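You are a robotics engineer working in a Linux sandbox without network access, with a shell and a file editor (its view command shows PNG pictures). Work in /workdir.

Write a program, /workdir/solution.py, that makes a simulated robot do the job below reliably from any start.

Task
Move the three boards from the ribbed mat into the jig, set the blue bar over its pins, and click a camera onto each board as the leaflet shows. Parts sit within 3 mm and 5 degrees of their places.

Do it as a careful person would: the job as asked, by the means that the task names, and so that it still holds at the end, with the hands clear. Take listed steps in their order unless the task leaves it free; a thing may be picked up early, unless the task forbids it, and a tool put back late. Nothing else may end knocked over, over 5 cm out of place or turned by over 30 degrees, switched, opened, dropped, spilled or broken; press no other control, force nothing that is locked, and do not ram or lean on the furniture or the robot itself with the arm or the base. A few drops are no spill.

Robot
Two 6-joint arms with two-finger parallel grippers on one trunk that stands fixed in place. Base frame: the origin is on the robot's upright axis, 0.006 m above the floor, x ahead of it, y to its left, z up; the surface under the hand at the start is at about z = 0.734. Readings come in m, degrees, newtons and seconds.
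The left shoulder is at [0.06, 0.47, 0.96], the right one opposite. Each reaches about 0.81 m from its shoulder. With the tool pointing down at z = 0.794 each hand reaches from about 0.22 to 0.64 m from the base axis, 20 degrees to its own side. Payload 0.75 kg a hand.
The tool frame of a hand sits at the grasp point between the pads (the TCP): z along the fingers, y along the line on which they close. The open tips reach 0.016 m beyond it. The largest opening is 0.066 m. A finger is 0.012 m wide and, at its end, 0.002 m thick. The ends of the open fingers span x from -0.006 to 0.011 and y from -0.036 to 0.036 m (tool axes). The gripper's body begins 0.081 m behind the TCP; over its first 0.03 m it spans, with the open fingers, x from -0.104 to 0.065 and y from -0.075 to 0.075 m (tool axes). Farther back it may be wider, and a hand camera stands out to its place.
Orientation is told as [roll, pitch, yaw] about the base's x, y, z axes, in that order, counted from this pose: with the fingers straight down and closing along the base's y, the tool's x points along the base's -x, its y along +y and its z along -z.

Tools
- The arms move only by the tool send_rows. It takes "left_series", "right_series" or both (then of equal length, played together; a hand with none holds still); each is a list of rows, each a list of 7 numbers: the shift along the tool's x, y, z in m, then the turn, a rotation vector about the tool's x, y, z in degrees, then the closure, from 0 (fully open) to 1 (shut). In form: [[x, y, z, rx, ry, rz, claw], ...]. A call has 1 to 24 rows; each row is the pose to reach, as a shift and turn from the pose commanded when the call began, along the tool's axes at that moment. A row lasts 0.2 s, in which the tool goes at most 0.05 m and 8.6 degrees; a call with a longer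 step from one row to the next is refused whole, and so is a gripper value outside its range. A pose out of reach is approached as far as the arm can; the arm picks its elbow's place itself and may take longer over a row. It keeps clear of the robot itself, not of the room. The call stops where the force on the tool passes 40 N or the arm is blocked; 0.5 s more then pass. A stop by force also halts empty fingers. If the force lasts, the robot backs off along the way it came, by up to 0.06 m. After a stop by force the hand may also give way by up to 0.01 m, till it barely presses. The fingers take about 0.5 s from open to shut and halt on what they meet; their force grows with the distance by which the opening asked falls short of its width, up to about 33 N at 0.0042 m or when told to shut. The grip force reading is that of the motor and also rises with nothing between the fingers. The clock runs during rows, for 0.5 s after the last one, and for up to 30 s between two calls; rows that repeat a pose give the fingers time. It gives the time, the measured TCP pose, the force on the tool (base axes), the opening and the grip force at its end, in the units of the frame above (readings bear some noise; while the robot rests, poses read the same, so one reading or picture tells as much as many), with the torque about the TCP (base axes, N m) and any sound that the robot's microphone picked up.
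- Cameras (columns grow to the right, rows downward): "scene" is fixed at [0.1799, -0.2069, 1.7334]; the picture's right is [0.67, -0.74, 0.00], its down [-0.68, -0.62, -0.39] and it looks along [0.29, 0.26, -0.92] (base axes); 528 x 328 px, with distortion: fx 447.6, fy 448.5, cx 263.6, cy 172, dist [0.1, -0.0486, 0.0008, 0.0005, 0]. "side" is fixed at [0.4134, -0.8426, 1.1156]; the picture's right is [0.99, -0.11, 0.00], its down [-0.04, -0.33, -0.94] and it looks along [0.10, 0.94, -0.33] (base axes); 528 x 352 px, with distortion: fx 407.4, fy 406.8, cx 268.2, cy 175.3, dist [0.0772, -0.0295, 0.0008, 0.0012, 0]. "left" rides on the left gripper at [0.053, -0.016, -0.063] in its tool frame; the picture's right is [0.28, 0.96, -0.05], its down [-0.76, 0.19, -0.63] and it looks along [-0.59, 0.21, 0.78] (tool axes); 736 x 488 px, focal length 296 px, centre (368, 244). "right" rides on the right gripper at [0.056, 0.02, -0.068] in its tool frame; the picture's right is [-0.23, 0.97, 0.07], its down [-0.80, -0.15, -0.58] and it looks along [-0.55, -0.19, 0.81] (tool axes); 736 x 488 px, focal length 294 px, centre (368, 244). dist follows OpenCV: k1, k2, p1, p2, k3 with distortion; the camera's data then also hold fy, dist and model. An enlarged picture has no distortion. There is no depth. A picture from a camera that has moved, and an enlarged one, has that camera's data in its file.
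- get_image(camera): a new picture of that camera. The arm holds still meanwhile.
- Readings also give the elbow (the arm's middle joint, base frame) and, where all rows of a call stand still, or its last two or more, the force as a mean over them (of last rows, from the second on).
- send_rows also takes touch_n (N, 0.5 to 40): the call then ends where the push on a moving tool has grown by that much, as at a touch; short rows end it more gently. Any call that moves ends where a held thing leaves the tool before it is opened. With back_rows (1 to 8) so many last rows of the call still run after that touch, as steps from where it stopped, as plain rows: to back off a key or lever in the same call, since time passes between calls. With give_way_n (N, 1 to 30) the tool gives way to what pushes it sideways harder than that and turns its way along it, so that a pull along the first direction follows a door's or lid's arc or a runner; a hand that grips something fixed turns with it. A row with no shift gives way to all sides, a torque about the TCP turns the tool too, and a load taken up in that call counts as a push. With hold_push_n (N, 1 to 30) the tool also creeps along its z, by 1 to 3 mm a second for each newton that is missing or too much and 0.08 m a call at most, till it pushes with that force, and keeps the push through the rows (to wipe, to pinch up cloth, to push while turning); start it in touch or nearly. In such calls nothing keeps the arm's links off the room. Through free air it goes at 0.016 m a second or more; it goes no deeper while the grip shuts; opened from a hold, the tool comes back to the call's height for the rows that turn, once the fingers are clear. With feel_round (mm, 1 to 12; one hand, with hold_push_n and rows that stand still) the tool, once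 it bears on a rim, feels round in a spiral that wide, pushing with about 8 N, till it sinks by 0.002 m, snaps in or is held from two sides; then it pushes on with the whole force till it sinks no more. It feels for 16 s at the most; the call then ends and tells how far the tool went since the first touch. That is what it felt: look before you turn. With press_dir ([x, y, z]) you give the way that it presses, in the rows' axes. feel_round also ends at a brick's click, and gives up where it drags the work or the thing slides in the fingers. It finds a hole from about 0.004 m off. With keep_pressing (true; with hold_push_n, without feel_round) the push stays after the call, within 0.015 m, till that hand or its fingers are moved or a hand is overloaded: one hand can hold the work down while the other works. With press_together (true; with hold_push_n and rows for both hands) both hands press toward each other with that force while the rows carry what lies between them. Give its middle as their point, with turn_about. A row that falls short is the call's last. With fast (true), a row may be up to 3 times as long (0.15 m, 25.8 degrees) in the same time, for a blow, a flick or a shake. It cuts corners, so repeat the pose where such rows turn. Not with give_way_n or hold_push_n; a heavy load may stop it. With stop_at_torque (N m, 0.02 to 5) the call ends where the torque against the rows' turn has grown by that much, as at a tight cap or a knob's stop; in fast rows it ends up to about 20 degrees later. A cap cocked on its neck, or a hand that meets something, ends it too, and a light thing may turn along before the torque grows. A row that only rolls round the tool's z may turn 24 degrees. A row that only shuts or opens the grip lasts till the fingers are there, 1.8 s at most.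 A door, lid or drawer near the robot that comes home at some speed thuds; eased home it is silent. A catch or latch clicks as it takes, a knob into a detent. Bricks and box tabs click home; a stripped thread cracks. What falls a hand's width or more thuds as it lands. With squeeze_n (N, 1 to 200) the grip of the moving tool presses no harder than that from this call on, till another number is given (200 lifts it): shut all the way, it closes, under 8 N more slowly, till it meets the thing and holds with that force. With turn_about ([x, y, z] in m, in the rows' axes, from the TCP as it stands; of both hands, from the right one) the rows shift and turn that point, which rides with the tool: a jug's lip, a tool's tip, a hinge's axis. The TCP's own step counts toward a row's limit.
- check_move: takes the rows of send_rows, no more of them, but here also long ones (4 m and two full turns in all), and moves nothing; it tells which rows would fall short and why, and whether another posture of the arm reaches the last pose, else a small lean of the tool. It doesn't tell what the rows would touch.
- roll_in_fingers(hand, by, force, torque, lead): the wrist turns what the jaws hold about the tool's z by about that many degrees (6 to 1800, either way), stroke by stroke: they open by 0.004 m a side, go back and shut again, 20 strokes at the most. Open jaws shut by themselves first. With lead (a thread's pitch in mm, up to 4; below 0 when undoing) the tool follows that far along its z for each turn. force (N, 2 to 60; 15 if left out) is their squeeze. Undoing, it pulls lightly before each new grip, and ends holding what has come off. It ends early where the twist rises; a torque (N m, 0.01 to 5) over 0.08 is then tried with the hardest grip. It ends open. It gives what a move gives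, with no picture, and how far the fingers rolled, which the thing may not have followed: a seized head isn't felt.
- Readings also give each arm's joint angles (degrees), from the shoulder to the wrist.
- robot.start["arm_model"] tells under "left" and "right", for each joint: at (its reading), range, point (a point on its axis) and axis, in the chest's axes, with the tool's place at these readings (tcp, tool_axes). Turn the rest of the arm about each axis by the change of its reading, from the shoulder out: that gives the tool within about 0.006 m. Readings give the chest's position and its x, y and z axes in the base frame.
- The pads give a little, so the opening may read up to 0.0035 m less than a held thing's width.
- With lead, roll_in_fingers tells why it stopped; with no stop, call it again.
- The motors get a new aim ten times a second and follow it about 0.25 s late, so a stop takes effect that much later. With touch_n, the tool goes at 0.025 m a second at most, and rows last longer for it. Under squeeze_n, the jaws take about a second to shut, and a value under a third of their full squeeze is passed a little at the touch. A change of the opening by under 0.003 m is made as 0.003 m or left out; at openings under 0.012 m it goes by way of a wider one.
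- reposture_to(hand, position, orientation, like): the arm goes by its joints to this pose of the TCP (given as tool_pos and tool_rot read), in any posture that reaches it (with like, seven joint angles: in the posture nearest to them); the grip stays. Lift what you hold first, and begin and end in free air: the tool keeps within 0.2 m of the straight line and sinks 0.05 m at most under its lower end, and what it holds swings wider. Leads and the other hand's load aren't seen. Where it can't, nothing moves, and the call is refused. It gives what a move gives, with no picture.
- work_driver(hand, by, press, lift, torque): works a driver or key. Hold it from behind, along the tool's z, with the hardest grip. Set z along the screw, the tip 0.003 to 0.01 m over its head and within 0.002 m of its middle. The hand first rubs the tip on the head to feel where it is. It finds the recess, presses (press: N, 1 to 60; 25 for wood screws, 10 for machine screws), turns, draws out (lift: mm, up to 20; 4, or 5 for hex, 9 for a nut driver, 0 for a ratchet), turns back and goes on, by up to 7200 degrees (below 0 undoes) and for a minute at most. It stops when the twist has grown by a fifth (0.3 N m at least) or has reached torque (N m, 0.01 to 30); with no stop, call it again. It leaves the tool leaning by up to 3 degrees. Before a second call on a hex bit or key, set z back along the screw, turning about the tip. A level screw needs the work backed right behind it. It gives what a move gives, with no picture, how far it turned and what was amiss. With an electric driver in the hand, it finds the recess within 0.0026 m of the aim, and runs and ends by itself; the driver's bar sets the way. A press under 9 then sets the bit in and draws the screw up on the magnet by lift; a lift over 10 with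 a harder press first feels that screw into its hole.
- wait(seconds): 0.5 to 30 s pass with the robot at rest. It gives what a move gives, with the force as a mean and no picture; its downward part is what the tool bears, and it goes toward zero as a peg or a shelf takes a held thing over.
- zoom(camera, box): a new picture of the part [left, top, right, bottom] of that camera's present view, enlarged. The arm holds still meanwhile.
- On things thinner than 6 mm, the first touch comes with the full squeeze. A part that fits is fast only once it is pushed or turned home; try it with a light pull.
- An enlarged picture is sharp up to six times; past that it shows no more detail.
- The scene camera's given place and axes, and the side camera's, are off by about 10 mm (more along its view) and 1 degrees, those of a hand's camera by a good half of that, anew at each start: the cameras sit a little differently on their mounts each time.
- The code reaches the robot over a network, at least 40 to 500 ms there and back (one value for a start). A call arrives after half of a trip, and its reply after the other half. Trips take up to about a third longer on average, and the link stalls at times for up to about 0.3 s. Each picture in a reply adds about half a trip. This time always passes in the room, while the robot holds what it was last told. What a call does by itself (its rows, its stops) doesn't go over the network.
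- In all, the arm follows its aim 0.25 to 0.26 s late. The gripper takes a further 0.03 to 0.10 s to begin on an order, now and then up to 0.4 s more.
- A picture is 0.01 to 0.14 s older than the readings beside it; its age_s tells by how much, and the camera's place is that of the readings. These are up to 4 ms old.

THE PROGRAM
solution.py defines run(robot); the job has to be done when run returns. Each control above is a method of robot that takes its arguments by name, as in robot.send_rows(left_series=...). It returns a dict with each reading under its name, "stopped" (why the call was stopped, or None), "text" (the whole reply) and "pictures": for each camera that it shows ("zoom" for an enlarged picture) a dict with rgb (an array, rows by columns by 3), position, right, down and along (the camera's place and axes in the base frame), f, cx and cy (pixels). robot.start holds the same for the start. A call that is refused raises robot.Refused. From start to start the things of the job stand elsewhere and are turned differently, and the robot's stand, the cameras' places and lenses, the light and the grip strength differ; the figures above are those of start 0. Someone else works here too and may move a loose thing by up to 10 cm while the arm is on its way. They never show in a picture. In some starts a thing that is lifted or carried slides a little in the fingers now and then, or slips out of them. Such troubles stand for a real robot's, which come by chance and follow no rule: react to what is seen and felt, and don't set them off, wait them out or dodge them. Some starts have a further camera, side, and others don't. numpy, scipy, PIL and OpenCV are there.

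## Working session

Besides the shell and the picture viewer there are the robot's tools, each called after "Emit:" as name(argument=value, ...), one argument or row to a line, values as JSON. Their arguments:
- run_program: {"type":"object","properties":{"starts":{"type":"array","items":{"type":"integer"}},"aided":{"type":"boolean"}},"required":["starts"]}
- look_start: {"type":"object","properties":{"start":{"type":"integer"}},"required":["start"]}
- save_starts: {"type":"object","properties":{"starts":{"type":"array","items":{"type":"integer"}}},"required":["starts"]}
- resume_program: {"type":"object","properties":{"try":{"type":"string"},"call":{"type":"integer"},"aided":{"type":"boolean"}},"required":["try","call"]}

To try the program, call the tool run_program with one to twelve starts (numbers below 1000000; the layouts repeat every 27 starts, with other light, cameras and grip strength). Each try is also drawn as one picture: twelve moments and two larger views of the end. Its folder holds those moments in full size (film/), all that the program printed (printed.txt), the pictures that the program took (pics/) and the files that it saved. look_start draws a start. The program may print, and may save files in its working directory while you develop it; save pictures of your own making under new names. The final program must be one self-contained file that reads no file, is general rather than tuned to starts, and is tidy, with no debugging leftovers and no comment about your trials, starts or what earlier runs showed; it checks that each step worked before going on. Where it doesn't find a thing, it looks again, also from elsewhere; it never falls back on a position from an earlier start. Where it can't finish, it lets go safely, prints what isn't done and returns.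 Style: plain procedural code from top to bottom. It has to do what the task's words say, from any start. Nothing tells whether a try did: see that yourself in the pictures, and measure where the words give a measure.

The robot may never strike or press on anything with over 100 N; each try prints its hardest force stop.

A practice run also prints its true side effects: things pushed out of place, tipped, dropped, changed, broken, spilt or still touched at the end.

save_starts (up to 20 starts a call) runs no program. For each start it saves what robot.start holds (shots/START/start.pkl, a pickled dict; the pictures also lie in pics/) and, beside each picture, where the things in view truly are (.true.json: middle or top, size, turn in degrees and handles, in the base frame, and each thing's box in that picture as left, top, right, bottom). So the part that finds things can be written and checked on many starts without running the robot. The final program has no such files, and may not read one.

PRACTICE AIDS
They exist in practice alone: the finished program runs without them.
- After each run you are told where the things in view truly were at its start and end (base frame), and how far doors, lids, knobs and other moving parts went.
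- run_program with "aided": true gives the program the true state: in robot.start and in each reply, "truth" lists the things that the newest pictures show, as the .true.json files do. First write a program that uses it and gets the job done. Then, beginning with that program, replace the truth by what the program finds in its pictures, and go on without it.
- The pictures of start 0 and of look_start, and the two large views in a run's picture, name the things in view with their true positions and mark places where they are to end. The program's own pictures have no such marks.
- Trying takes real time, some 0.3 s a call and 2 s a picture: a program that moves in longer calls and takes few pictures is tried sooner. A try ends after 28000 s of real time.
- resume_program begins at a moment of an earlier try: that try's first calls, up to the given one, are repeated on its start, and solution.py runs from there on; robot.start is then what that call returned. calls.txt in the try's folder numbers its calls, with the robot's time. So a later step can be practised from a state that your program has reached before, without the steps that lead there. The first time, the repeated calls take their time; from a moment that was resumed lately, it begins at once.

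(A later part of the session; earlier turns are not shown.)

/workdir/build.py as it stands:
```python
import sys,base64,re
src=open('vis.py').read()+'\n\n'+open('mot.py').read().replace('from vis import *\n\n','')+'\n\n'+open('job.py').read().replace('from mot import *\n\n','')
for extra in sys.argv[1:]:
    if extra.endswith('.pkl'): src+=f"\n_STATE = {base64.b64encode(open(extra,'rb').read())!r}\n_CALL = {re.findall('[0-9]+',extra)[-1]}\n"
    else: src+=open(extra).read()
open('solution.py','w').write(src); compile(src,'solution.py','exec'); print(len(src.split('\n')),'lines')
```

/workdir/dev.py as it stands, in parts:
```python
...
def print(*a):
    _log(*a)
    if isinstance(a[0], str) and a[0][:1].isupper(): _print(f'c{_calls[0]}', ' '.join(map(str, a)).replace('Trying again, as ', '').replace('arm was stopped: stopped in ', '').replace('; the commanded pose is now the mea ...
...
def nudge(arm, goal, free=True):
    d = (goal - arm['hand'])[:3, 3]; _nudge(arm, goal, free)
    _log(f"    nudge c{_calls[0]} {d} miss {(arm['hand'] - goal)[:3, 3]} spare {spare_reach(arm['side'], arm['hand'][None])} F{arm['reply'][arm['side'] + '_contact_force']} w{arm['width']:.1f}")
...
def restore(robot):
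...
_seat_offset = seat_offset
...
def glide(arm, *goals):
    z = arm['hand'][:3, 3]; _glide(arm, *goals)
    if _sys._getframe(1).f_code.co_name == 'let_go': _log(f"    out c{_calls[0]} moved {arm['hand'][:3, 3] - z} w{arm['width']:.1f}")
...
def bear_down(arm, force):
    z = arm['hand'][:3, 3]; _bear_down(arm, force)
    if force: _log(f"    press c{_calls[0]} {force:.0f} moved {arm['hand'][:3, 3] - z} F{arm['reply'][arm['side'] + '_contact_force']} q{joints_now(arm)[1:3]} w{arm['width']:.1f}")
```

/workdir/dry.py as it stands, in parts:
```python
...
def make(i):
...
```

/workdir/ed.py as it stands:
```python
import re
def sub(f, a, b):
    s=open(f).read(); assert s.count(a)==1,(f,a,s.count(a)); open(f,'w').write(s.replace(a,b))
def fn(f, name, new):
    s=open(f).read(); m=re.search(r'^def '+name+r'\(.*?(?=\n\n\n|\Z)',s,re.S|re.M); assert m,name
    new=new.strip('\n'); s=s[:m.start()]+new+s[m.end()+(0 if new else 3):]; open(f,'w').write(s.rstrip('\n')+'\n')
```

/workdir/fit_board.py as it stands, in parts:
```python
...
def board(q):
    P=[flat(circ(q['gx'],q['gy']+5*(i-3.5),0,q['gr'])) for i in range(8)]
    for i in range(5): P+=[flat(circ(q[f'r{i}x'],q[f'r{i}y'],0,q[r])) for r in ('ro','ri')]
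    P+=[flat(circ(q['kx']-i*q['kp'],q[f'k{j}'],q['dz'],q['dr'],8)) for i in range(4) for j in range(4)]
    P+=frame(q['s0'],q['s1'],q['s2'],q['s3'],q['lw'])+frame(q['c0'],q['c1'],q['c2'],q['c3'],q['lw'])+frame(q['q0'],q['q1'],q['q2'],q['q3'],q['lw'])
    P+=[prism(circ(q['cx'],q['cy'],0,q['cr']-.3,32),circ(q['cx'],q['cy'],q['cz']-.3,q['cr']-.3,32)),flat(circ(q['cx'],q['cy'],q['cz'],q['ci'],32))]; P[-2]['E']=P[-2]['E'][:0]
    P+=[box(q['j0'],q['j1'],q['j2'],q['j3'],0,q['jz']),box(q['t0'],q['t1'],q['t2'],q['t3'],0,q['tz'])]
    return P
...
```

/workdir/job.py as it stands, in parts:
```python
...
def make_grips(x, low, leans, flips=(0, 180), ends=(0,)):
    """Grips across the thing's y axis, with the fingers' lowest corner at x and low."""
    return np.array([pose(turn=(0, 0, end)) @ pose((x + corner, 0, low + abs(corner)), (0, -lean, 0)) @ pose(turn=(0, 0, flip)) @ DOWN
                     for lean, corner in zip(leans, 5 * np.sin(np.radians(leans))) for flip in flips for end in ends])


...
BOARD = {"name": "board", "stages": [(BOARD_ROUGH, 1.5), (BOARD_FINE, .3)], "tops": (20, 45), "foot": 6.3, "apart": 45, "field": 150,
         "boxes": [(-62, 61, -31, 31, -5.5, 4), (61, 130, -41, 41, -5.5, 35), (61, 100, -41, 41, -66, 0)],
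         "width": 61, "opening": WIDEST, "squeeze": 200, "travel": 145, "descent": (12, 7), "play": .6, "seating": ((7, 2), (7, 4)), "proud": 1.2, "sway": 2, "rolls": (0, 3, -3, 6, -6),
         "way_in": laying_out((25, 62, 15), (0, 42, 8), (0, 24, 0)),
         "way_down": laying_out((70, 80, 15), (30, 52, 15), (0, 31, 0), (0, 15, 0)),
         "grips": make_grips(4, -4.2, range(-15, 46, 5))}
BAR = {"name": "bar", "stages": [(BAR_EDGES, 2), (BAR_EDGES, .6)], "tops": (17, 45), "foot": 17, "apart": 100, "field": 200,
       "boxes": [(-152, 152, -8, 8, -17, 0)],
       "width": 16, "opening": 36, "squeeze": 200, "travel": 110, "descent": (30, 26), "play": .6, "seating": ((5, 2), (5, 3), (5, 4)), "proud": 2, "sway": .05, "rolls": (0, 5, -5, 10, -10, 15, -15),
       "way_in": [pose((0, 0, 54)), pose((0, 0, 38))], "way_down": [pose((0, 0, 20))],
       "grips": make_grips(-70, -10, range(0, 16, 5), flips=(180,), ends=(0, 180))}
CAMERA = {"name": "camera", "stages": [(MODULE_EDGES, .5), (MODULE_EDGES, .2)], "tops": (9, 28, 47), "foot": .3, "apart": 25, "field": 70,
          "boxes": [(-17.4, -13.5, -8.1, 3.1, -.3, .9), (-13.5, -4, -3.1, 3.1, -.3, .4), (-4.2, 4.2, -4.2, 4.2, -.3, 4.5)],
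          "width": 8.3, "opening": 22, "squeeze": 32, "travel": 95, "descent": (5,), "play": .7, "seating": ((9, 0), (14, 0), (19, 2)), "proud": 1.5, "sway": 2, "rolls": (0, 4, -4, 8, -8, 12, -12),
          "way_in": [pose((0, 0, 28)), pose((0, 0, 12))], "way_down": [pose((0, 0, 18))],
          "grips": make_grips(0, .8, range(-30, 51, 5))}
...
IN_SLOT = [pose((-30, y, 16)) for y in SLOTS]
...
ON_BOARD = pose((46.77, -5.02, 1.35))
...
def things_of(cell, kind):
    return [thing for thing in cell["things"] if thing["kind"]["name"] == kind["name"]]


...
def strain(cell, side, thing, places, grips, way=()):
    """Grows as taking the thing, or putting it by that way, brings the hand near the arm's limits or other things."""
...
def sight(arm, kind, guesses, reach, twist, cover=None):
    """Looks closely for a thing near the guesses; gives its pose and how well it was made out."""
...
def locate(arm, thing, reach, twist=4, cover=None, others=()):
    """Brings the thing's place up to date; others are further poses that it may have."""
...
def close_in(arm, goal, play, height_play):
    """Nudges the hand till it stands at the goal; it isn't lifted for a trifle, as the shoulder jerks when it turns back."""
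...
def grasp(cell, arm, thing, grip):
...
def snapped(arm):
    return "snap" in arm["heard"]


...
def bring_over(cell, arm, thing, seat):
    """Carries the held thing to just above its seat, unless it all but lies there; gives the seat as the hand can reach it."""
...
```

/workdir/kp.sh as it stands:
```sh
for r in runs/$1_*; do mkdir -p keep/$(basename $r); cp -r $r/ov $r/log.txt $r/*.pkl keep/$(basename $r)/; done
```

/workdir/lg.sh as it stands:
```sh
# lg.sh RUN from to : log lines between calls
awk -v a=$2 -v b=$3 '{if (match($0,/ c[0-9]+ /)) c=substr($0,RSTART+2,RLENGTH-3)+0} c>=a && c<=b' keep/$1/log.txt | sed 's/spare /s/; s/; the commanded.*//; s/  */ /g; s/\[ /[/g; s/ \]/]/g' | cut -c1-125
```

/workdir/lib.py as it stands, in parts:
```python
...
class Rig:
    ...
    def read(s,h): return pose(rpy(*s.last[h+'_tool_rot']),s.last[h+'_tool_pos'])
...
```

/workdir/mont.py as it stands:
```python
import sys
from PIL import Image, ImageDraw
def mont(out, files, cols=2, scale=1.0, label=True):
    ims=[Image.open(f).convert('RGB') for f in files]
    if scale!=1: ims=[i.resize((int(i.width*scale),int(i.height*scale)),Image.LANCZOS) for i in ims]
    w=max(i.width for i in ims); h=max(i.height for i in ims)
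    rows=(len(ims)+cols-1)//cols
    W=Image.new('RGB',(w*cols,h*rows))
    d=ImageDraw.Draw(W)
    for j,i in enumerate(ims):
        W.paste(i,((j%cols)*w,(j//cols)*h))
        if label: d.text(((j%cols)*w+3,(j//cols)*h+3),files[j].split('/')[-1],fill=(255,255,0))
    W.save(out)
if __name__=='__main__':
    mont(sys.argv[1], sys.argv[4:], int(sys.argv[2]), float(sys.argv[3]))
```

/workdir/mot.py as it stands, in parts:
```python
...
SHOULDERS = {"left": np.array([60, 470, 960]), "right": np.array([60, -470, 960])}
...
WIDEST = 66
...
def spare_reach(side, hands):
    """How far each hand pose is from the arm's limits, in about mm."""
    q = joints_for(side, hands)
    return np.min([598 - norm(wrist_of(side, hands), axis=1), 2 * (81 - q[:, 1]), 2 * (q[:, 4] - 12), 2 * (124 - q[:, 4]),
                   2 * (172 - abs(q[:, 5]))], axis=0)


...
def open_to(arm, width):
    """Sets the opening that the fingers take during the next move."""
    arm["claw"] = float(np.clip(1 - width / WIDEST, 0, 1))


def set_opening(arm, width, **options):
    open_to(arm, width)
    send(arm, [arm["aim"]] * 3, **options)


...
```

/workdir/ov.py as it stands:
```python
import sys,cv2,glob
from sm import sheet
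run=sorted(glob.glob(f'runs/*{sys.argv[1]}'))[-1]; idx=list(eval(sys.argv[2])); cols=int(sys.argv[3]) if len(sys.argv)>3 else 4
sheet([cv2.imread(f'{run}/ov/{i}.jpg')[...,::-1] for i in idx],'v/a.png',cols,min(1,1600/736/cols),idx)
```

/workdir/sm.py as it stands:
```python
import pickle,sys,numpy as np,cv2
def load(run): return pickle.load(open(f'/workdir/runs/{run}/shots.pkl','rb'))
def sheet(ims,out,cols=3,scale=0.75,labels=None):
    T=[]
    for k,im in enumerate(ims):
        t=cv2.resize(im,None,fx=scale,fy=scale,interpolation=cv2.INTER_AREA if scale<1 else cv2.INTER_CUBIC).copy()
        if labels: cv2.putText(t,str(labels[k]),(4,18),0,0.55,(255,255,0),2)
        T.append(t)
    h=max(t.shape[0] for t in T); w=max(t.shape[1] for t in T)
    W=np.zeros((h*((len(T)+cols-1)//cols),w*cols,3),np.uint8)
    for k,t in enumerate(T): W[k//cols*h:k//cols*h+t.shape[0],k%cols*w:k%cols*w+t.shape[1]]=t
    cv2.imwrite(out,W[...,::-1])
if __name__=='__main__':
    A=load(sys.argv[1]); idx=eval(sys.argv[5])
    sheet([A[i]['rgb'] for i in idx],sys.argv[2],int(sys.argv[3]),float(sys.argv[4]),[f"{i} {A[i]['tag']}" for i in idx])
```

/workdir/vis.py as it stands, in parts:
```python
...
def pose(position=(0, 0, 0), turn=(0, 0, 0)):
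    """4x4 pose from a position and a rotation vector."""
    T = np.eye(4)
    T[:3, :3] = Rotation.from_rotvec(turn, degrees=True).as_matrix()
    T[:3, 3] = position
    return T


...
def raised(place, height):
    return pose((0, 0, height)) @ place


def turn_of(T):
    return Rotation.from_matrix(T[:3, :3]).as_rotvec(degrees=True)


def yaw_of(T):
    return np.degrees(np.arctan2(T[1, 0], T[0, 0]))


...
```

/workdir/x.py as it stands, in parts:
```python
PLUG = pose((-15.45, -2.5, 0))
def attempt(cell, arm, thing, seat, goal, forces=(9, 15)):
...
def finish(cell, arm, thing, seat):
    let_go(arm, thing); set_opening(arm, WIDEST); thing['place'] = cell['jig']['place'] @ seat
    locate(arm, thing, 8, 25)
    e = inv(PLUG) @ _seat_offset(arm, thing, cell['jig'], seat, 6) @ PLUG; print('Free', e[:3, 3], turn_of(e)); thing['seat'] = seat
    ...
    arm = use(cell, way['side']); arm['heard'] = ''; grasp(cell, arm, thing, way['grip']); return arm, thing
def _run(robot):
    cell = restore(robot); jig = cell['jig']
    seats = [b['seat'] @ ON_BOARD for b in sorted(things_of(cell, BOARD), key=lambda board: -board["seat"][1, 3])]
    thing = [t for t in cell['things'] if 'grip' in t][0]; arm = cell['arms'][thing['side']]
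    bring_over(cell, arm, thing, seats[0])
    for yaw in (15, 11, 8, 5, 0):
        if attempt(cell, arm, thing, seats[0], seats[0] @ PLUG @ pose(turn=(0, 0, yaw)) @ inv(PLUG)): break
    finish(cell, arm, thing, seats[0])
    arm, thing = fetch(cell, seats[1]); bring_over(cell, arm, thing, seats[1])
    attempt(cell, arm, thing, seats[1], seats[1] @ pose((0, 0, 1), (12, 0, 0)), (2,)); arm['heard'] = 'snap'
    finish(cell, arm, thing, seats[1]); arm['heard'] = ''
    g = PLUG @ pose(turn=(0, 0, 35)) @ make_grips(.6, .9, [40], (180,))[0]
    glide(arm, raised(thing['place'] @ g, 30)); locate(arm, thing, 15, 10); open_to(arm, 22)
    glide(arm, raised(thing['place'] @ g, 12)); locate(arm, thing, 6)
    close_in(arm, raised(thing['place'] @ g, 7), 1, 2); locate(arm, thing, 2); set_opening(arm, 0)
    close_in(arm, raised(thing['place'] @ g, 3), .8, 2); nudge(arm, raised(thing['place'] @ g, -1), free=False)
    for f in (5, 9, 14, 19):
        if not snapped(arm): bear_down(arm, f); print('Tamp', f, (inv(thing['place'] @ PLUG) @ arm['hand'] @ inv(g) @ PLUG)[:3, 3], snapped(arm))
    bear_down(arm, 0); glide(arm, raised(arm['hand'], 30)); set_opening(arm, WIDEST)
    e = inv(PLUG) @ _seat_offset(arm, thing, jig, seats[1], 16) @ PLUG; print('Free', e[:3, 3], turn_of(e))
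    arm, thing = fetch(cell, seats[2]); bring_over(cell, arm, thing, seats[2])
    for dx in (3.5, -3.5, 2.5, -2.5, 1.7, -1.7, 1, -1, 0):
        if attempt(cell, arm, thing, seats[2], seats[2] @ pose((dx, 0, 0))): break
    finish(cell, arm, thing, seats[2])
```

```bash
cd /workdir; sh kp.sh 037; sh lg.sh 037_start12 380 430
```

```text
 press c380 2 moved [0.3 0.3 0.] F[1.7, 1.8, 4.6] q[54. 70.1] w7.3
 #39 c381 camera check_hold r5 q0.89 d[0. 0. 0.1] [0.1 -0. 0.1]
 #40 c382 jig attempt r2 q0.56 d[0.2 0.1 0.2] [-0.2 -0.3 -0.]
X [0. 0.5 1.4] [12.1 -0.7 -0.1] False [0.2 0.7 1.2] [12.5 -0.5 0.] 4.6
 out c386 moved [-10.1 0.1 -1.4] w10.1
 out c387 moved [0. -1. 29.8] w10.1
 #41 c389 camera finish r8 q0.88 d[-1.5 -1. 0.8] [0.1 0.3 -5.4]
 #42 c390 camera finish r6 q0.90 d[0. -0. 0.1] [-0. -0.1 -0.]
 #43 c391 jig finish r6 q0.55 d[-1.4 -0.2 -0.4] [0.1 0. -0.1]
Free [-0.3 0.6 1.5] [-0. 0.2 -5.4]
 #44 c393 camera <module> r15 q0.99 d[7. -4.1 -0.8] [0.1 -0.1 -0.6]
 #45 c395 camera <module> r6 q0.99 d[1.9 0.1 1.] [-0.3 -0.6 -0.2]
 nudge c396 [1.1 -0.4 -5.3] miss [-0.1 0.3 0.1] s[-3.7] F[-2.0, -0.8, 0.5] w22.0
 #46 c397 camera <module> r2 q1.00 d[0.8 0.2 0.3] [-0.1 -0.3 -0.1]
 nudge c399 [1.1 -0.4 -3.8] miss [-0.5 -0.4 -0.4] s[-4.] F[-1.7, -1.1, 2.7] w0.0
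 nudge c400 [0.5 0.4 -3.6] miss [-0.2 -0.5 0.8] s[-4.5] F[-1.9, -1.1, 5.0] w0.0
 press c401 5 moved [-0.3 0.8 -1.4] F[0.6, 1.1, 5.7] q[49.5 88.2] w0.0
Tamp 5 [-0.5 0.2 -1.6] False
 press c402 9 moved [0.1 -0.1 -0.1] F[-2.9, -0.2, 11.2] q[49.5 88.3] w0.0
Tamp 9 [-0.4 0.1 -1.7] False
 press c403 14 moved [0. -0.1 -0.] F[3.4, 1.9, 17.0] q[49.5 88.3] w0.0
Tamp 14 [-0.3 -0.1 -1.7] False
 press c404 19 moved [-0. -0. -0.] F[2.1, 0.8, 19.9] q[49.5 88.1] w0.0
Tamp 19 [-0.3 -0.1 -1.7] False
 #47 c408 camera <module> r16 q0.99 d[-0.7 1.1 -0.6] [0.2 0.3 9.7]
 #48 c409 jig <module> r16 q0.50 d[8. -4.4 -0.] [-0.1 -0.9 -0.8]
Free [1.3 -1. 1.1] [-0.1 0.5 4.3]
plan camera [526.4 -378.3 758.7] cost 1.5 right lean 25 flip 
plan camera [571.8 -412.2 757.2] cost 1.5 right lean 25 flip 
 #49 c412 camera grasp r32 q0.99 d[1.9 -6.1 -3.4] [0.1 0.8 -0.7]
 #50 c414 camera grasp r8 q0.91 d[1.8 0. 1.5] [0.4 -0.3 -0.]
 #51 c416 camera grasp r4 q0.91 d[1.5 -0.2 0.3] [0.1 -0.2 -0.1]
 nudge c417 [0.9 -0.5 -7.1] miss [-0.3 1.5 -0.1] s[44.3] F[-1.9, 0.0, 0.6] w22.0
 #52 c418 camera grasp r2 q0.91 d[0.2 0.1 0.1] [-0. -0.1 -0.]
 nudge c419 [0.5 -1.6 -5.8] miss [0.5 -0.1 1.1] s[43.2] F[-0.8, -0.4, 1.6] w22.0
 nudge c420 [-0.5 0.1 -1.1] miss [1.5 1. 1.] s[42.4] F[-0.4, -0.4, 0.8] w22.0
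 nudge c421 [-1.5 -1. -1.] miss [-0.7 -0.5 0.4] s[43.7] F[-1.8, 0.2, 0.4] w22.0
 #53 c423 camera check_hold r5 q0.83 d[0.3 -0.5 0.3] [0.2 -0.1 0.1]
 #54 c426 camera check_hold r5 q0.83 d[0. -0. 0.2] [0.1 -0.3 0.]
 #55 c427 jig bring_over r32 q0.45 d[-4.5 4.2 1.1] [0.1 0.5 0.5]
Traceback (most recent call last):
 File "solution.py", line 1127, in run
 try: _run(_Robot(robot))
 ~~~~^^^^^^^^^^^^^^^
 File "solution.py", line 1209, in _run
 arm, thing = fetch(cell, seats[2]); bring_over(cell, arm, thing, seats[2])
 ~~~~~~~~~~^^^^^^^^^^^^^^^^^^^^^^^^^^^^
 File "solution.py", line 904, in bring_over
 seat_offset(arm, thing, jig, seat, 32 + 10 * thing.get("misses", 0))
 ~~~~~~~~~~~^^^^^^^^^^^^^^^^^^^^^^^^^^^^^^^^^^^^^^^^^^^^^^^^^^^^^^^^^
 File "solution.py", line 1140, in seat_offset
 d = _seat_offset(arm, thing, *a); _log(_sys._getframe(1).f_code.co_name if 'grip' in thing else 'check', thing['kind']['name
 File "solution.py", line 870, in seat_offset
 locate(arm, jig, reach, 2 + reach / 5, thing)
 ~~~~~~^^^^^^^^^^^^^^^^^^^^^^^^^^^^^^^^^^^^^^^
 File "solution.py", line 725, in locate
 raise Mishap(f"the {thing['kind']['name']} was not seen where it was expected")
<run_path>.Mishap: the jig was not seen where it was expected
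```

```bash
cd /workdir && python ov.py 037_start12 "(40,43,46,47,48,55)" 3
```

```text
(no output)
```

View /workdir/v/a.png

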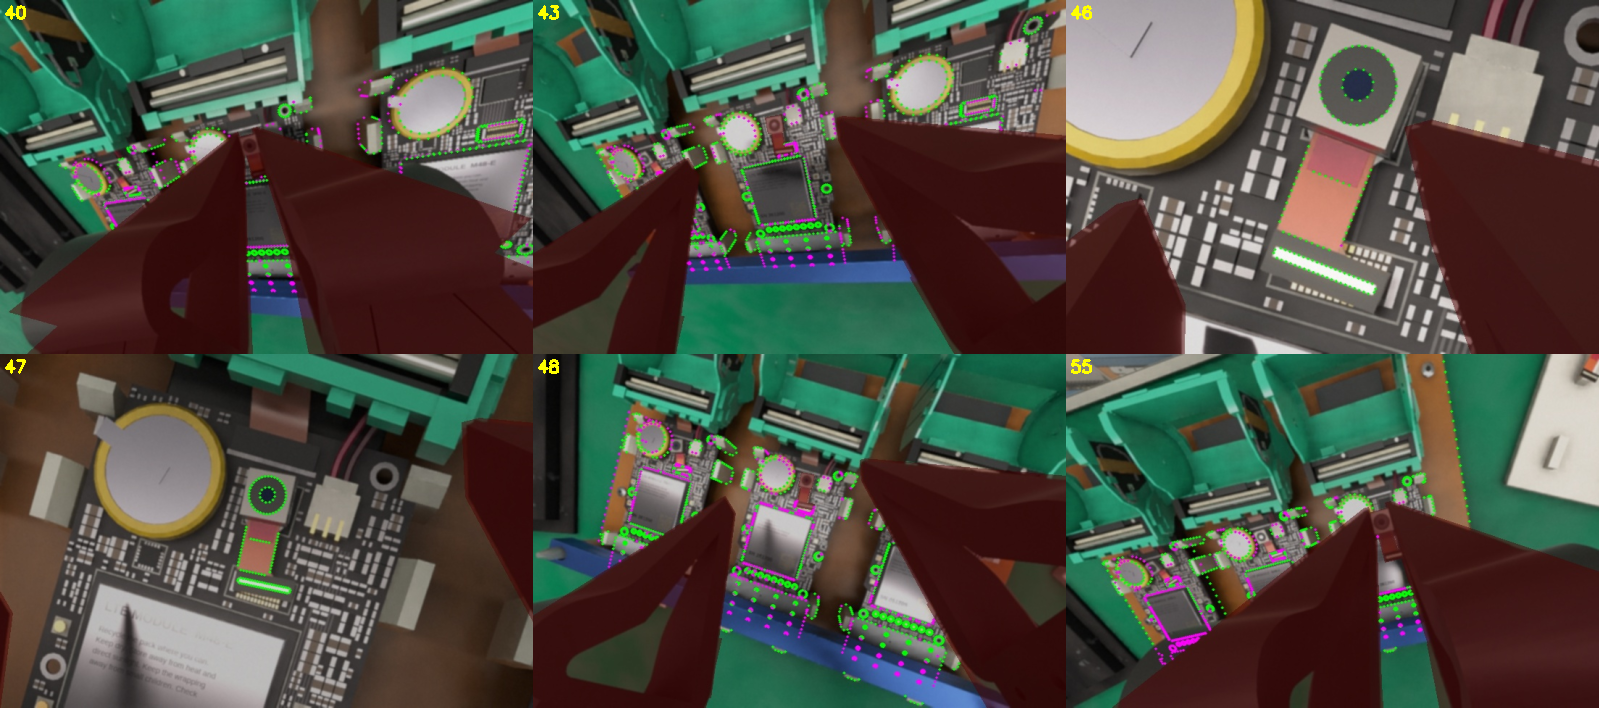

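```bash
cd /workdir && python - <<'E'
from ed import *
sub('job.py','"boxes": [(-152, 152, -8, 8, -17, 0)]','"boxes": [(-152, 152, -8, 8, -15, 0)]')
s=open('x.py').read()
s=s[:s.index('def _run')]+'''def _run(robot):
    cell = restore(robot); jig = cell['jig']
    jig['kind']['covers'][-1] = (jig['kind']['covers'][-1][0], BAR['boxes'][0]); CAMERA['width'] = 9.5
    seats = [b['seat'] @ ON_BOARD for b in sorted(things_of(cell, BOARD), key=lambda board: -board["seat"][1, 3])]
    thing = [t for t in cell['things'] if 'grip' in t][0]; arm = cell['arms'][thing['side']]
    bring_over(cell, arm, thing, seats[0])
    attempt(cell, arm, thing, seats[0], seats[0] @ pose((0, 0, 1), (12, 0, 0)), (2,)); arm['heard'] = 'snap'
    finish(cell, arm, thing, seats[0]); arm['heard'] = ''
    g = make_grips(0, 4.44, [42], (180,), (45,))[0]
    glide(arm, raised(thing['place'] @ g, 30)); locate(arm, thing, 15, 10); open_to(arm, 22)
    glide(arm, raised(thing['place'] @ g, 12)); locate(arm, thing, 6)
    close_in(arm, raised(thing['place'] @ g, 7), 1, 2); locate(arm, thing, 2); set_opening(arm, 0)
    close_in(arm, raised(thing['place'] @ g, 3), .8, 2); nudge(arm, raised(thing['place'] @ g, -1), free=False)
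    sight(arm, CAMERA, [thing['place']], 5, 3)
    for f in (5, 9, 14, 19):
        if not snapped(arm): bear_down(arm, f); print('Tamp', f, (inv(thing['place']) @ arm['hand'] @ inv(g))[:3, 3], snapped(arm))
    sight(arm, CAMERA, [thing['place']], 5, 3)
    bear_down(arm, 0); glide(arm, raised(arm['hand'], 30)); set_opening(arm, WIDEST)
    e = inv(PLUG) @ _seat_offset(arm, thing, jig, seats[0], 16) @ PLUG; print('Free', e[:3, 3], turn_of(e))
    for seat, end in zip(seats[1:], (45, 38)):
        g = make_grips(0, .8, [40], (180,), (end,))[0]
        thing = min((t for t in things_of(cell, CAMERA) if 'seat' not in t), key=lambda t: strain(cell, 'right', t, t['place'], g[None])[0])
        arm['heard'] = ''; grasp(cell, arm, thing, g); d = inv(g) @ thing['grip']; print('Grip', arm['width'], d[:3, 3], turn_of(thing['grip'] @ inv(g)))
        bring_over(cell, arm, thing, seat); d = inv(g) @ thing['grip']; print('Grip', arm['width'], d[:3, 3], turn_of(thing['grip'] @ inv(g)))
        attempt(cell, arm, thing, seat, seat); d = inv(g) @ thing['grip']; print('Grip', arm['width'], d[:3, 3], turn_of(thing['grip'] @ inv(g)))
        thing.pop('grip'); set_opening(arm, arm['width'] + 3.4); glide(arm, raised(arm['hand'], 30)); set_opening(arm, WIDEST); thing['place'] = jig['place'] @ seat
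        locate(arm, thing, 8, 25)
        e = inv(PLUG) @ _seat_offset(arm, thing, cell['jig'], seat, 6) @ PLUG; print('Free', e[:3, 3], turn_of(e)); thing['seat'] = seat
'''
open('x.py','w').write(s)
E
python build.py dev.py keep/035_start12/state299.pkl x.py
```

```text
1217 lines
```

Emit:
resume_program(
  try="035_start12",
  call=299,
)

```text
start 12: the program ran to its end; ended at 728 s after 75 calls; force stops 0; side effects: none; picture: runs/038_start12/film.png
truly, at the start (base frame, m): terminal board middle [0.528, 0.283, 0.763], turned 75.0 degrees; terminal board middle [0.546, 0.175, 0.763], turned 81.0 degrees; terminal board middle [0.539, 0.096, 0.763], turned 82.0 degrees; hold-down bar middle [0.348, 0.104, 0.752], turned 75.0 degrees; scanner camera module middle [0.522, -0.377, 0.761], turned -121.0 degrees; scanner camera module middle [0.496, -0.42, 0.761], turned -110.0 degrees; scanner camera module middle [0.57, -0.408, 0.761], turned -134.0 degrees; scanner camera module middle [0.543, -0.446, 0.761], turned -118.0 degrees; third receipt printer middle [0.444, 0.11, 0.768], turned to -12.9 degrees (shut 0.0, open 40.0); second receipt printer middle [0.452, 0.191, 0.768], turned to -12.9 degrees (shut 0.0, open 40.0); module rest middle [0.534, -0.412, 0.751], turned -124.0 degrees; first receipt printer middle [0.435, 0.309, 0.768], turned to -12.9 degrees (shut 0.0, open 40.0); ribbed foam mat middle [0.568, 0.179, 0.751], turned -84.0 degrees; camera leaflet middle [0.765, -0.224, 0.877], turned -98.0 degrees; carton of sim holders middle [0.728, -0.54, 0.881], turned -109.0 degrees
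truly, at the end (base frame, m): terminal board middle [0.519, -0.062, 0.767], turned -98.0 degrees; terminal board middle [0.506, -0.153, 0.767], turned -98.0 degrees; terminal board middle [0.494, -0.244, 0.767], turned -98.0 degrees; hold-down bar middle [0.458, -0.147, 0.777], turned 82.0 degrees; scanner camera module middle [0.522, -0.377, 0.761], turned -120.0 degrees; scanner camera module middle [0.338, -0.264, 0.746], turned 77.0 degrees; scanner camera module middle [0.57, -0.408, 0.761], turned -134.0 degrees; scanner camera module middle [0.557, -0.075, 0.772], turned -97.0 degrees; third receipt printer middle [0.588, -0.257, 0.78], turned to -0.0 degrees (shut 0.0, open 40.0); module rest middle [0.534, -0.412, 0.751], turned -124.0 degrees; second receipt printer middle [0.599, -0.168, 0.78], turned to -0.0 degrees (shut 0.0, open 40.0); first receipt printer middle [0.612, -0.076, 0.78], turned to -0.0 degrees (shut 0.0, open 40.0); camera leaflet middle [0.765, -0.224, 0.877], turned -98.0 degrees; carton of aerial films middle [0.728, -0.536, 0.826], turned -104.0 degrees; carton of sim holders middle [0.728, -0.54, 0.881], turned -109.0 degrees; carton of coin cells middle [0.728, -0.532, 0.771], turned -99.0 degrees
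truly, parts that move: third receipt printer turns from 0 (shut) to 40 (open) degrees: -12.9 at the start, -12.9 to -0 on the way, -0 at the end; second receipt printer turns from 0 (shut) to 40 (open) degrees: -12.9 at the start, -12.9 to -0 on the way, -0 at the end; first receipt printer turns from 0 (shut) to 40 (open) degrees: -12.9 at the start, -12.9 to -0 on the way, -0 at the end
c331 X [-0.2  0.5  1.5] [12.9 -1.2  0.3] False [-0.1  0.4  1.5] [12.4 -0.6  0.4] 4.9
c340 Free [-0.5 -0.6  1.3] [ 0.  -0.5 -0.3]
c351 Tamp 5 [-0.3 -0.2 -1. ] True
c357 Free [-0.2 -0.5  0.3] [-0.1 -0.2  0.1]
c371 Grip 10.1 [ 0.5  0.4 -0.2] [ 3.1 -3.2 -5.9]
^^^^^^^^^^^^^^^^^^^^^^^^^^^
  File "solution.py", line 358, in send
    raise Mishap(f"the {arm['side']} arm was stopped: {arm['reply']['stopped']}")
<run_path>.Mishap: the right arm was stopped: stopped in row 8 (right hand): the held thing left the tool; the commanded pose is now the measured one

real 111 cpu 9
```

```bash
cd /workdir; cat > feas3.py <<'E'
from dry import *
for i in range(27):
    cell=make(i); jig=cell['jig']
    for k,s in enumerate(IN_SLOT):
        seat=jig['place']@s@ON_BOARD; out=[]
        for lean in (40,45,50):
            g=make_grips(0,.8,[lean],(180,))[0]; best=(99,'')
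            for side in SHOULDERS:
                rolls=np.array(sorted(range(-30,31),key=abs)); H=np.array([seat@pose((0,0,6),(r,0,0))@g for r in rolls])
                ok=spare_reach(side,H)>3
                if ok.any(): best=min(best,(abs(rolls[ok][0]),side[0]))
            out.append(best)
        if out[0][0]>2: print(i,k+1,seat[:2,3],round(cell['bench']),round(yaw_of(seat)),[(int(a),b) for a,b in out])
E
python feas3.py
```

```text
0 1 [594.  10.] 734 14 [(8, 'r'), (4, 'r'), (1, 'r')]
1 2 [617. -30.] 749 5 [(5, 'r'), (1, 'r'), (0, 'r')]
3 2 [613. -23.] 738 0 [(10, 'r'), (8, 'r'), (7, 'r')]
4 2 [577.  14.] 743 5 [(5, 'l'), (4, 'l'), (3, 'l')]
6 3 [ 641. -309.] 741 8 [(5, 'r'), (8, 'r'), (4, 'r')]
13 2 [599.   8.] 735 2 [(13, 'l'), (12, 'l'), (11, 'l')]
15 2 [627.  29.] 748 0 [(12, 'l'), (10, 'l'), (8, 'l')]
24 1 [597.   0.] 732 5 [(11, 'r'), (8, 'r'), (7, 'r')]
26 2 [611.  -8.] 740 4 [(13, 'r'), (10, 'r'), (9, 'r')]
```

```bash
cd /workdir && grep -n "#6[0-9] \|#70 " keep/035_start8/log.txt | cut -c1-60 | head -12; awk '/#62 /,/#70 /' keep/035_start8/log.txt | sed 's/  */ /g' | cut -c1-125; ls runs/035_start3/pics | sed -n '1,400p' | grep png | awk -F_ '$1>=158 && $1<200' | tr '\n' ' '
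```

```text
140:  #60 c220 board set_in r6 q0.87 d[-1.6 -0.5 -0.3] [-0.2
141:  #61 c221 jig set_in r6 q0.71 d[-0.8  0.2 -0.3] [-0.1  
144:  #62 c226 board discover r7.5 q0.38 d[ 0.9 -3.2 -0.2] [
145:  #63 c230 board discover r7.5 q0.11 d[-3.1  6.6  0.3] [
146:  #64 c231 board discover r7.5 q0.26 d[-0.7 -0.3  0.2] [
147:  #65 c236 board discover r7.5 q0.74 d[ 4.6 -4.5 -8.2] [
148:  #66 c237 board discover r7.5 q0.28 d[1.3 1.3 0.3] [0.5
149:  #67 c241 board discover r7.5 q0.38 d[0.4 2.8 0.8] [-0.
150:  #68 c244 board discover r7.5 q0.18 d[-0.2 -2.7  1.2] [
151:  #69 c256 board discover r7.5 q0.89 d[ 1.2 -1.5 -3.8] [
152:  #70 c260 board discover r7.5 q0.36 d[ 0.9 -3.   0.2] [
 #62 c226 board discover r7.5 q0.38 d[ 0.9 -3.2 -0.2] [-1.2 0.5 2.4]
 #63 c230 board discover r7.5 q0.11 d[-3.1 6.6 0.3] [ -0.3 0.6 179.4]
 #64 c231 board discover r7.5 q0.26 d[-0.7 -0.3 0.2] [-0. -0.6 -0.2]
 #65 c236 board discover r7.5 q0.74 d[ 4.6 -4.5 -8.2] [-0.2 0.8 0.3]
 #66 c237 board discover r7.5 q0.28 d[1.3 1.3 0.3] [0.5 1. 0.4]
 #67 c241 board discover r7.5 q0.38 d[0.4 2.8 0.8] [-0.9 2.1 0.1]
 #68 c244 board discover r7.5 q0.18 d[-0.2 -2.7 1.2] [0.6 0.5 0.2]
 #69 c256 board discover r7.5 q0.89 d[ 1.2 -1.5 -3.8] [0.4 0.2 0.3]
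 #70 c260 board discover r7.5 q0.36 d[ 0.9 -3. 0.2] [-0.9 1.1 2.5]
158_zoom.png 159_zoom.png 164_zoom.png 165_zoom.png 170_zoom.png 171_zoom.png 178_zoom.png 180_zoom.png 183_zoom.png 185_zoom.png 188_zoom.png 
```

```bash
cd /workdir && awk '/#45 /,/#62 /' keep/035_start8/log.txt | sed 's/  */ /g' | cut -c1-125 | tail -32; mkdir -p keep/tilt; cp runs/035_start3/pics/1[6-9]?_* runs/035_start3/pics/2??_* keep/tilt/ 2>/dev/null; mkdir -p keep/tilt8; cp runs/035_start8/pics/2[2-9]?_* keep/tilt8/; ls keep/tilt8 | grep png | tr '\n' ' '; python mont.py v/a.png 3 0.7 keep/tilt/164_zoom.png keep/tilt/165_zoom.png keep/tilt/170_zoom.png keep/tilt8/225_zoom.png keep/tilt8/226_zoom.png keep/tilt8/241_zoom.png
```

```text
 #48 c193 board check_hold r5 q0.82 d[-0. 0. 0.] [-0. 0.5 -0. ]
 #49 c194 jig bring_over r32 q0.73 d[-3. -0.2 -0.2] [ 0. 0.4 -0.1]
bring_over board [ 19.2 -1.4 125.1] [ -0.1 -14.5 -0.2]
 #50 c196 board check_hold r5 q0.84 d[-0. -0. 0.] [ 0. 0. -0.]
 #51 c197 jig bring_over r8 q0.68 d[ 2.1 -0. 0.2] [ 0.1 0.1 -0. ]
bring_over board [24.8 0.9 43.9] [ 0.2 -14.6 0.1]
 #52 c199 board check_hold r5 q0.83 d[-0. 0. -0.] [-0. -0.1 0. ]
 #53 c200 jig bring_over r8 q0.71 d[0.1 1.9 0.2] [0.6 0.1 0.3]
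bring_over board [ 0.4 -1.1 24.8] [-0.8 -0.4 -0.5]
 nudge c201 [ -1.3 1.2 -12.8] miss [2.3 0.3 1.9] spare [21.9] F[0.7, 1.1, -0.1] w60.0
 nudge c202 [-2.3 -0.3 -1.9] miss [-1.1 -0.5 -2.2] spare [22.] F[-0.4, 0.0, 0.4] w60.0
 nudge c203 [1.1 0.5 2.2] miss [-1.2 -0.7 -2.3] spare [21.7] F[1.9, 1.4, -2.3] w60.0
 nudge c204 [1.2 0.7 2.3] miss [1.3 0.3 1.3] spare [22.1] F[2.8, 2.2, -2.3] w60.0
 #54 c205 board check_hold r5 q0.81 d[ 0. 0. -0.] [ 0. 0. -0.]
 #55 c206 jig set_in r2 q0.73 d[0.4 0. 0.1] [ 0.1 -0. 0. ]
set_in board [ 0.6 0.3 13.2] [-0.3 -0.5 0. ]
 nudge c208 [-0.9 -0.3 -6.2] miss [ 0.1 0.3 -1.1] spare [22.] F[0.9, 0.0, 1.2] w60.0
 #56 c209 board check_hold r5 q0.83 d[-0. -0. 0.] [-0. -0. 0.]
 #57 c210 jig set_in r2 q0.74 d[-0. -0.1 0.1] [ 0. -0.1 -0.1]
set_in board [0. 0.4 5.9] [-0.4 -0.2 0. ]
 nudge c211 [-0.1 -0.4 -6.4] miss [-0. 0.2 1.6] spare [20.7] F[0.4, -1.6, 1.2] w60.0
 press c212 7 moved [-0.1 -0.1 -1.1] F[-0.9, -0.2, 10.0] q[70.6 36.4] w60.0
 rattle c213 2.0 moved [-0.2 -0.2 -0.4]
 #58 c214 board check_hold r5 q0.83 d[0. 0. 0.4] [0.3 0.2 0. ]
 #59 c215 jig press_home r3 q0.77 d[ 0.4 0.1 -0. ] [0. 0. 0.1]
press_home board [-0.7 -0.1 -0. ] [-0.2 0. 0.1]
 out c218 moved [-0.9 -0.4 29.8] w66.0
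 #60 c220 board set_in r6 q0.87 d[-1.6 -0.5 -0.3] [-0.2 0.1 0.1]
 #61 c221 jig set_in r6 q0.71 d[-0.8 0.2 -0.3] [-0.1 0.1 0. ]
check board [-0.7 -0.8 -0. ] [-0.2 0. 0.1]
== state 221 board cpu 29
 #62 c226 board discover r7.5 q0.38 d[ 0.9 -3.2 -0.2] [-1.2 0.5 2.4]
225_zoom.png 229_zoom.png 230_zoom.png 232_zoom.png 233_zoom.png 236_zoom.png 237_zoom.png 242_zoom.png 243_zoom.png 246_zoom.png 247_zoom.png 252_zoom.png 253_zoom.png 258_zoom.png 259_zoom.png 264_zoom.png 265_zoom.png 268_zoom.png 269_zoom.png 270_zoom.png 272_zoom.png 274_zoom.png 275_zoom.png 276_zoom.png 280_zoom.png 281_zoom.png 283_zoom.png 284_zoom.png 286_zoom.png 289_zoom.png 292_zoom.png 296_zoom.png 297_zoom.png Traceback (most recent call last):
  File "/workdir/mont.py", line 15, in <module>
    mont(sys.argv[1], sys.argv[4:], int(sys.argv[2]), float(sys.argv[3]))
    ~~~~^^^^^^^^^^^^^^^^^^^^^^^^^^^^^^^^^^^^^^^^^^^^^^^^^^^^^^^^^^^^^^^^^
  File "/workdir/mont.py", line 4, in mont
    ims=[Image.open(f).convert('RGB') for f in files]
         ~~~~~~~~~~^^^
    fp = builtins.open(filename, "rb")
FileNotFoundError: [Errno 2] No such file or directory: 'keep/tilt8/226_zoom.png'
```

View /workdir/v/a.png

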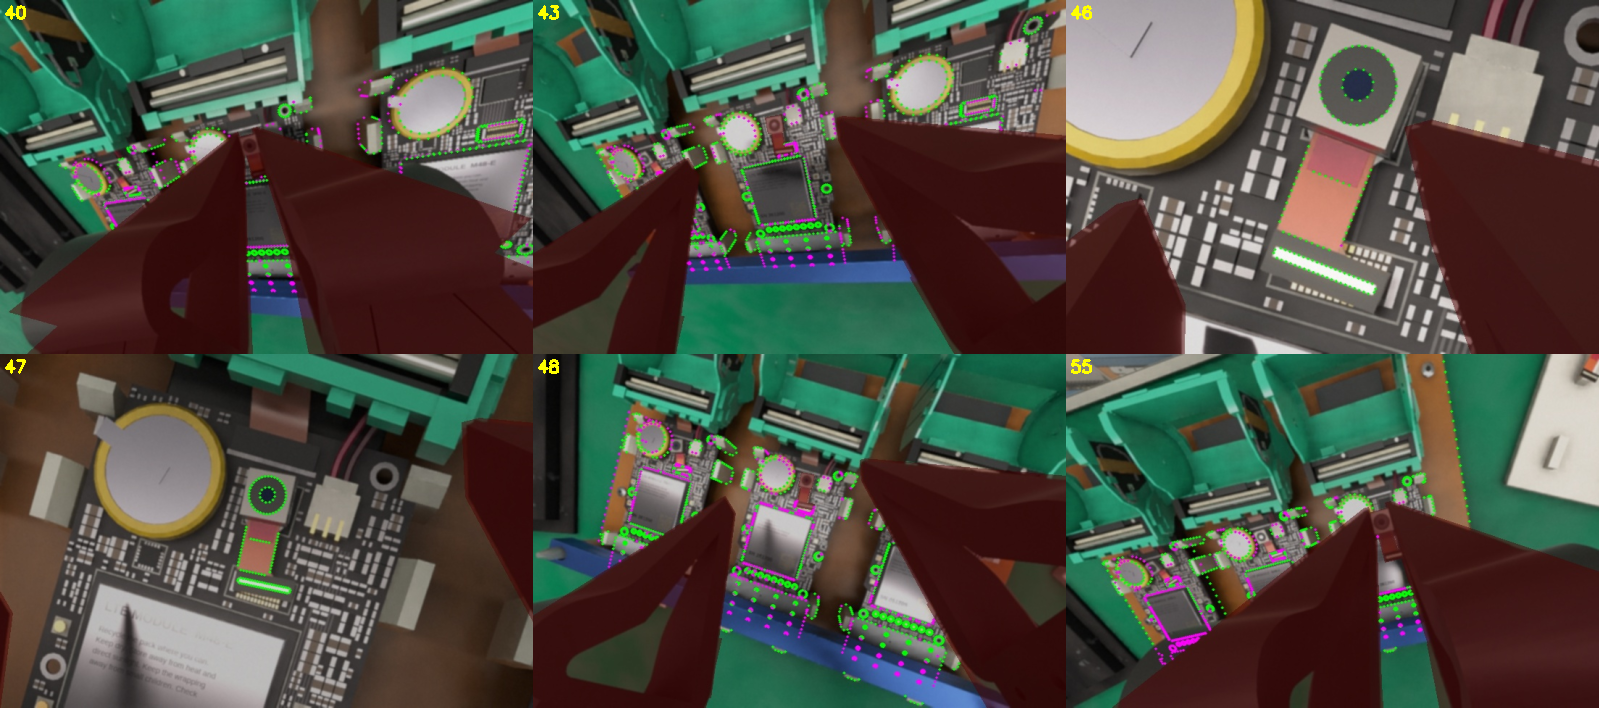

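```bash
cd /workdir && grep -n -B12 -m1 "Trying again" keep/035_start8/log.txt | sed 's/  */ /g' | cut -c1-125; python mont.py v/a.png 3 0.6 keep/tilt/164_zoom.png keep/tilt/165_zoom.png keep/tilt/170_zoom.png keep/tilt8/229_zoom.png keep/tilt8/230_zoom.png keep/tilt8/246_zoom.png && echo ok; cat keep/tilt/164_zoom.json | tr -d '\n ' | cut -c1-400
```

```text
16- #10 c29 board grasp r4 q0.93 d[-0. 0.5 0.1] [-0.2 0. -0. ]
17- nudge c30 [-0.2 -1.1 -8.7] miss [-0.8 -2.5 -4.4] spare [10.1] F[-2.9, -6.4, 0.4] w66.0
18- nudge c32 [0.8 2.5 4.4] miss [-0.2 0.8 2. ] spare [10.3] F[3.2, 6.6, -2.0] w66.0
19- #11 c33 board grasp r2 q0.91 d[0.1 0.2 0. ] [0. 0. 0.]
20- nudge c35 [ 0.2 -0.5 -8. ] miss [0.5 0.6 1.6] spare [9.8] F[-2.7, -4.9, 2.3] w65.8
21- nudge c36 [-0.5 -0.6 -1.6] miss [0.5 0.5 1.4] spare [9.4] F[-2.6, -5.2, 4.7] w66.0
22- nudge c37 [-0.5 -0.5 -1.4] miss [0.5 0.5 1.4] spare [9.4] F[-2.4, -5.5, 3.7] w66.0
23- nudge c38 [-0.5 -0.5 -1.4] miss [0.5 0.5 1.4] spare [9.4] F[-3.3, -4.5, 3.4] w66.0
24- nudge c39 [-0.5 -0.5 -1.4] miss [0.5 0.5 1.4] spare [9.4] F[-2.2, -5.1, 4.1] w66.0
25- nudge c40 [-0.5 -0.5 -1.4] miss [0.5 0.5 1.4] spare [9.4] F[-2.9, -4.7, 5.2] w66.0
26- nudge c41 [-0.5 -0.5 -1.4] miss [0.5 0.5 1.4] spare [9.4] F[-3.0, -4.5, 4.7] w66.0
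27- nudge c42 [-0.5 -0.5 -1.4] miss [0.7 0.6 1.1] spare [8.1] F[-2.2, -5.4, 4.9] w66.0
28:Trying again, as the board is not in the fingers
ok
{"position":[0.5563,-0.0478,0.8484],"right":[-0.2522,-0.9523,-0.1717],"down":[-0.9542,0.2152,0.208],"along":[-0.1611,0.2163,-0.963],"f":350.7,"cx":346.5,"cy":302.8,"age_s":0.025}
```

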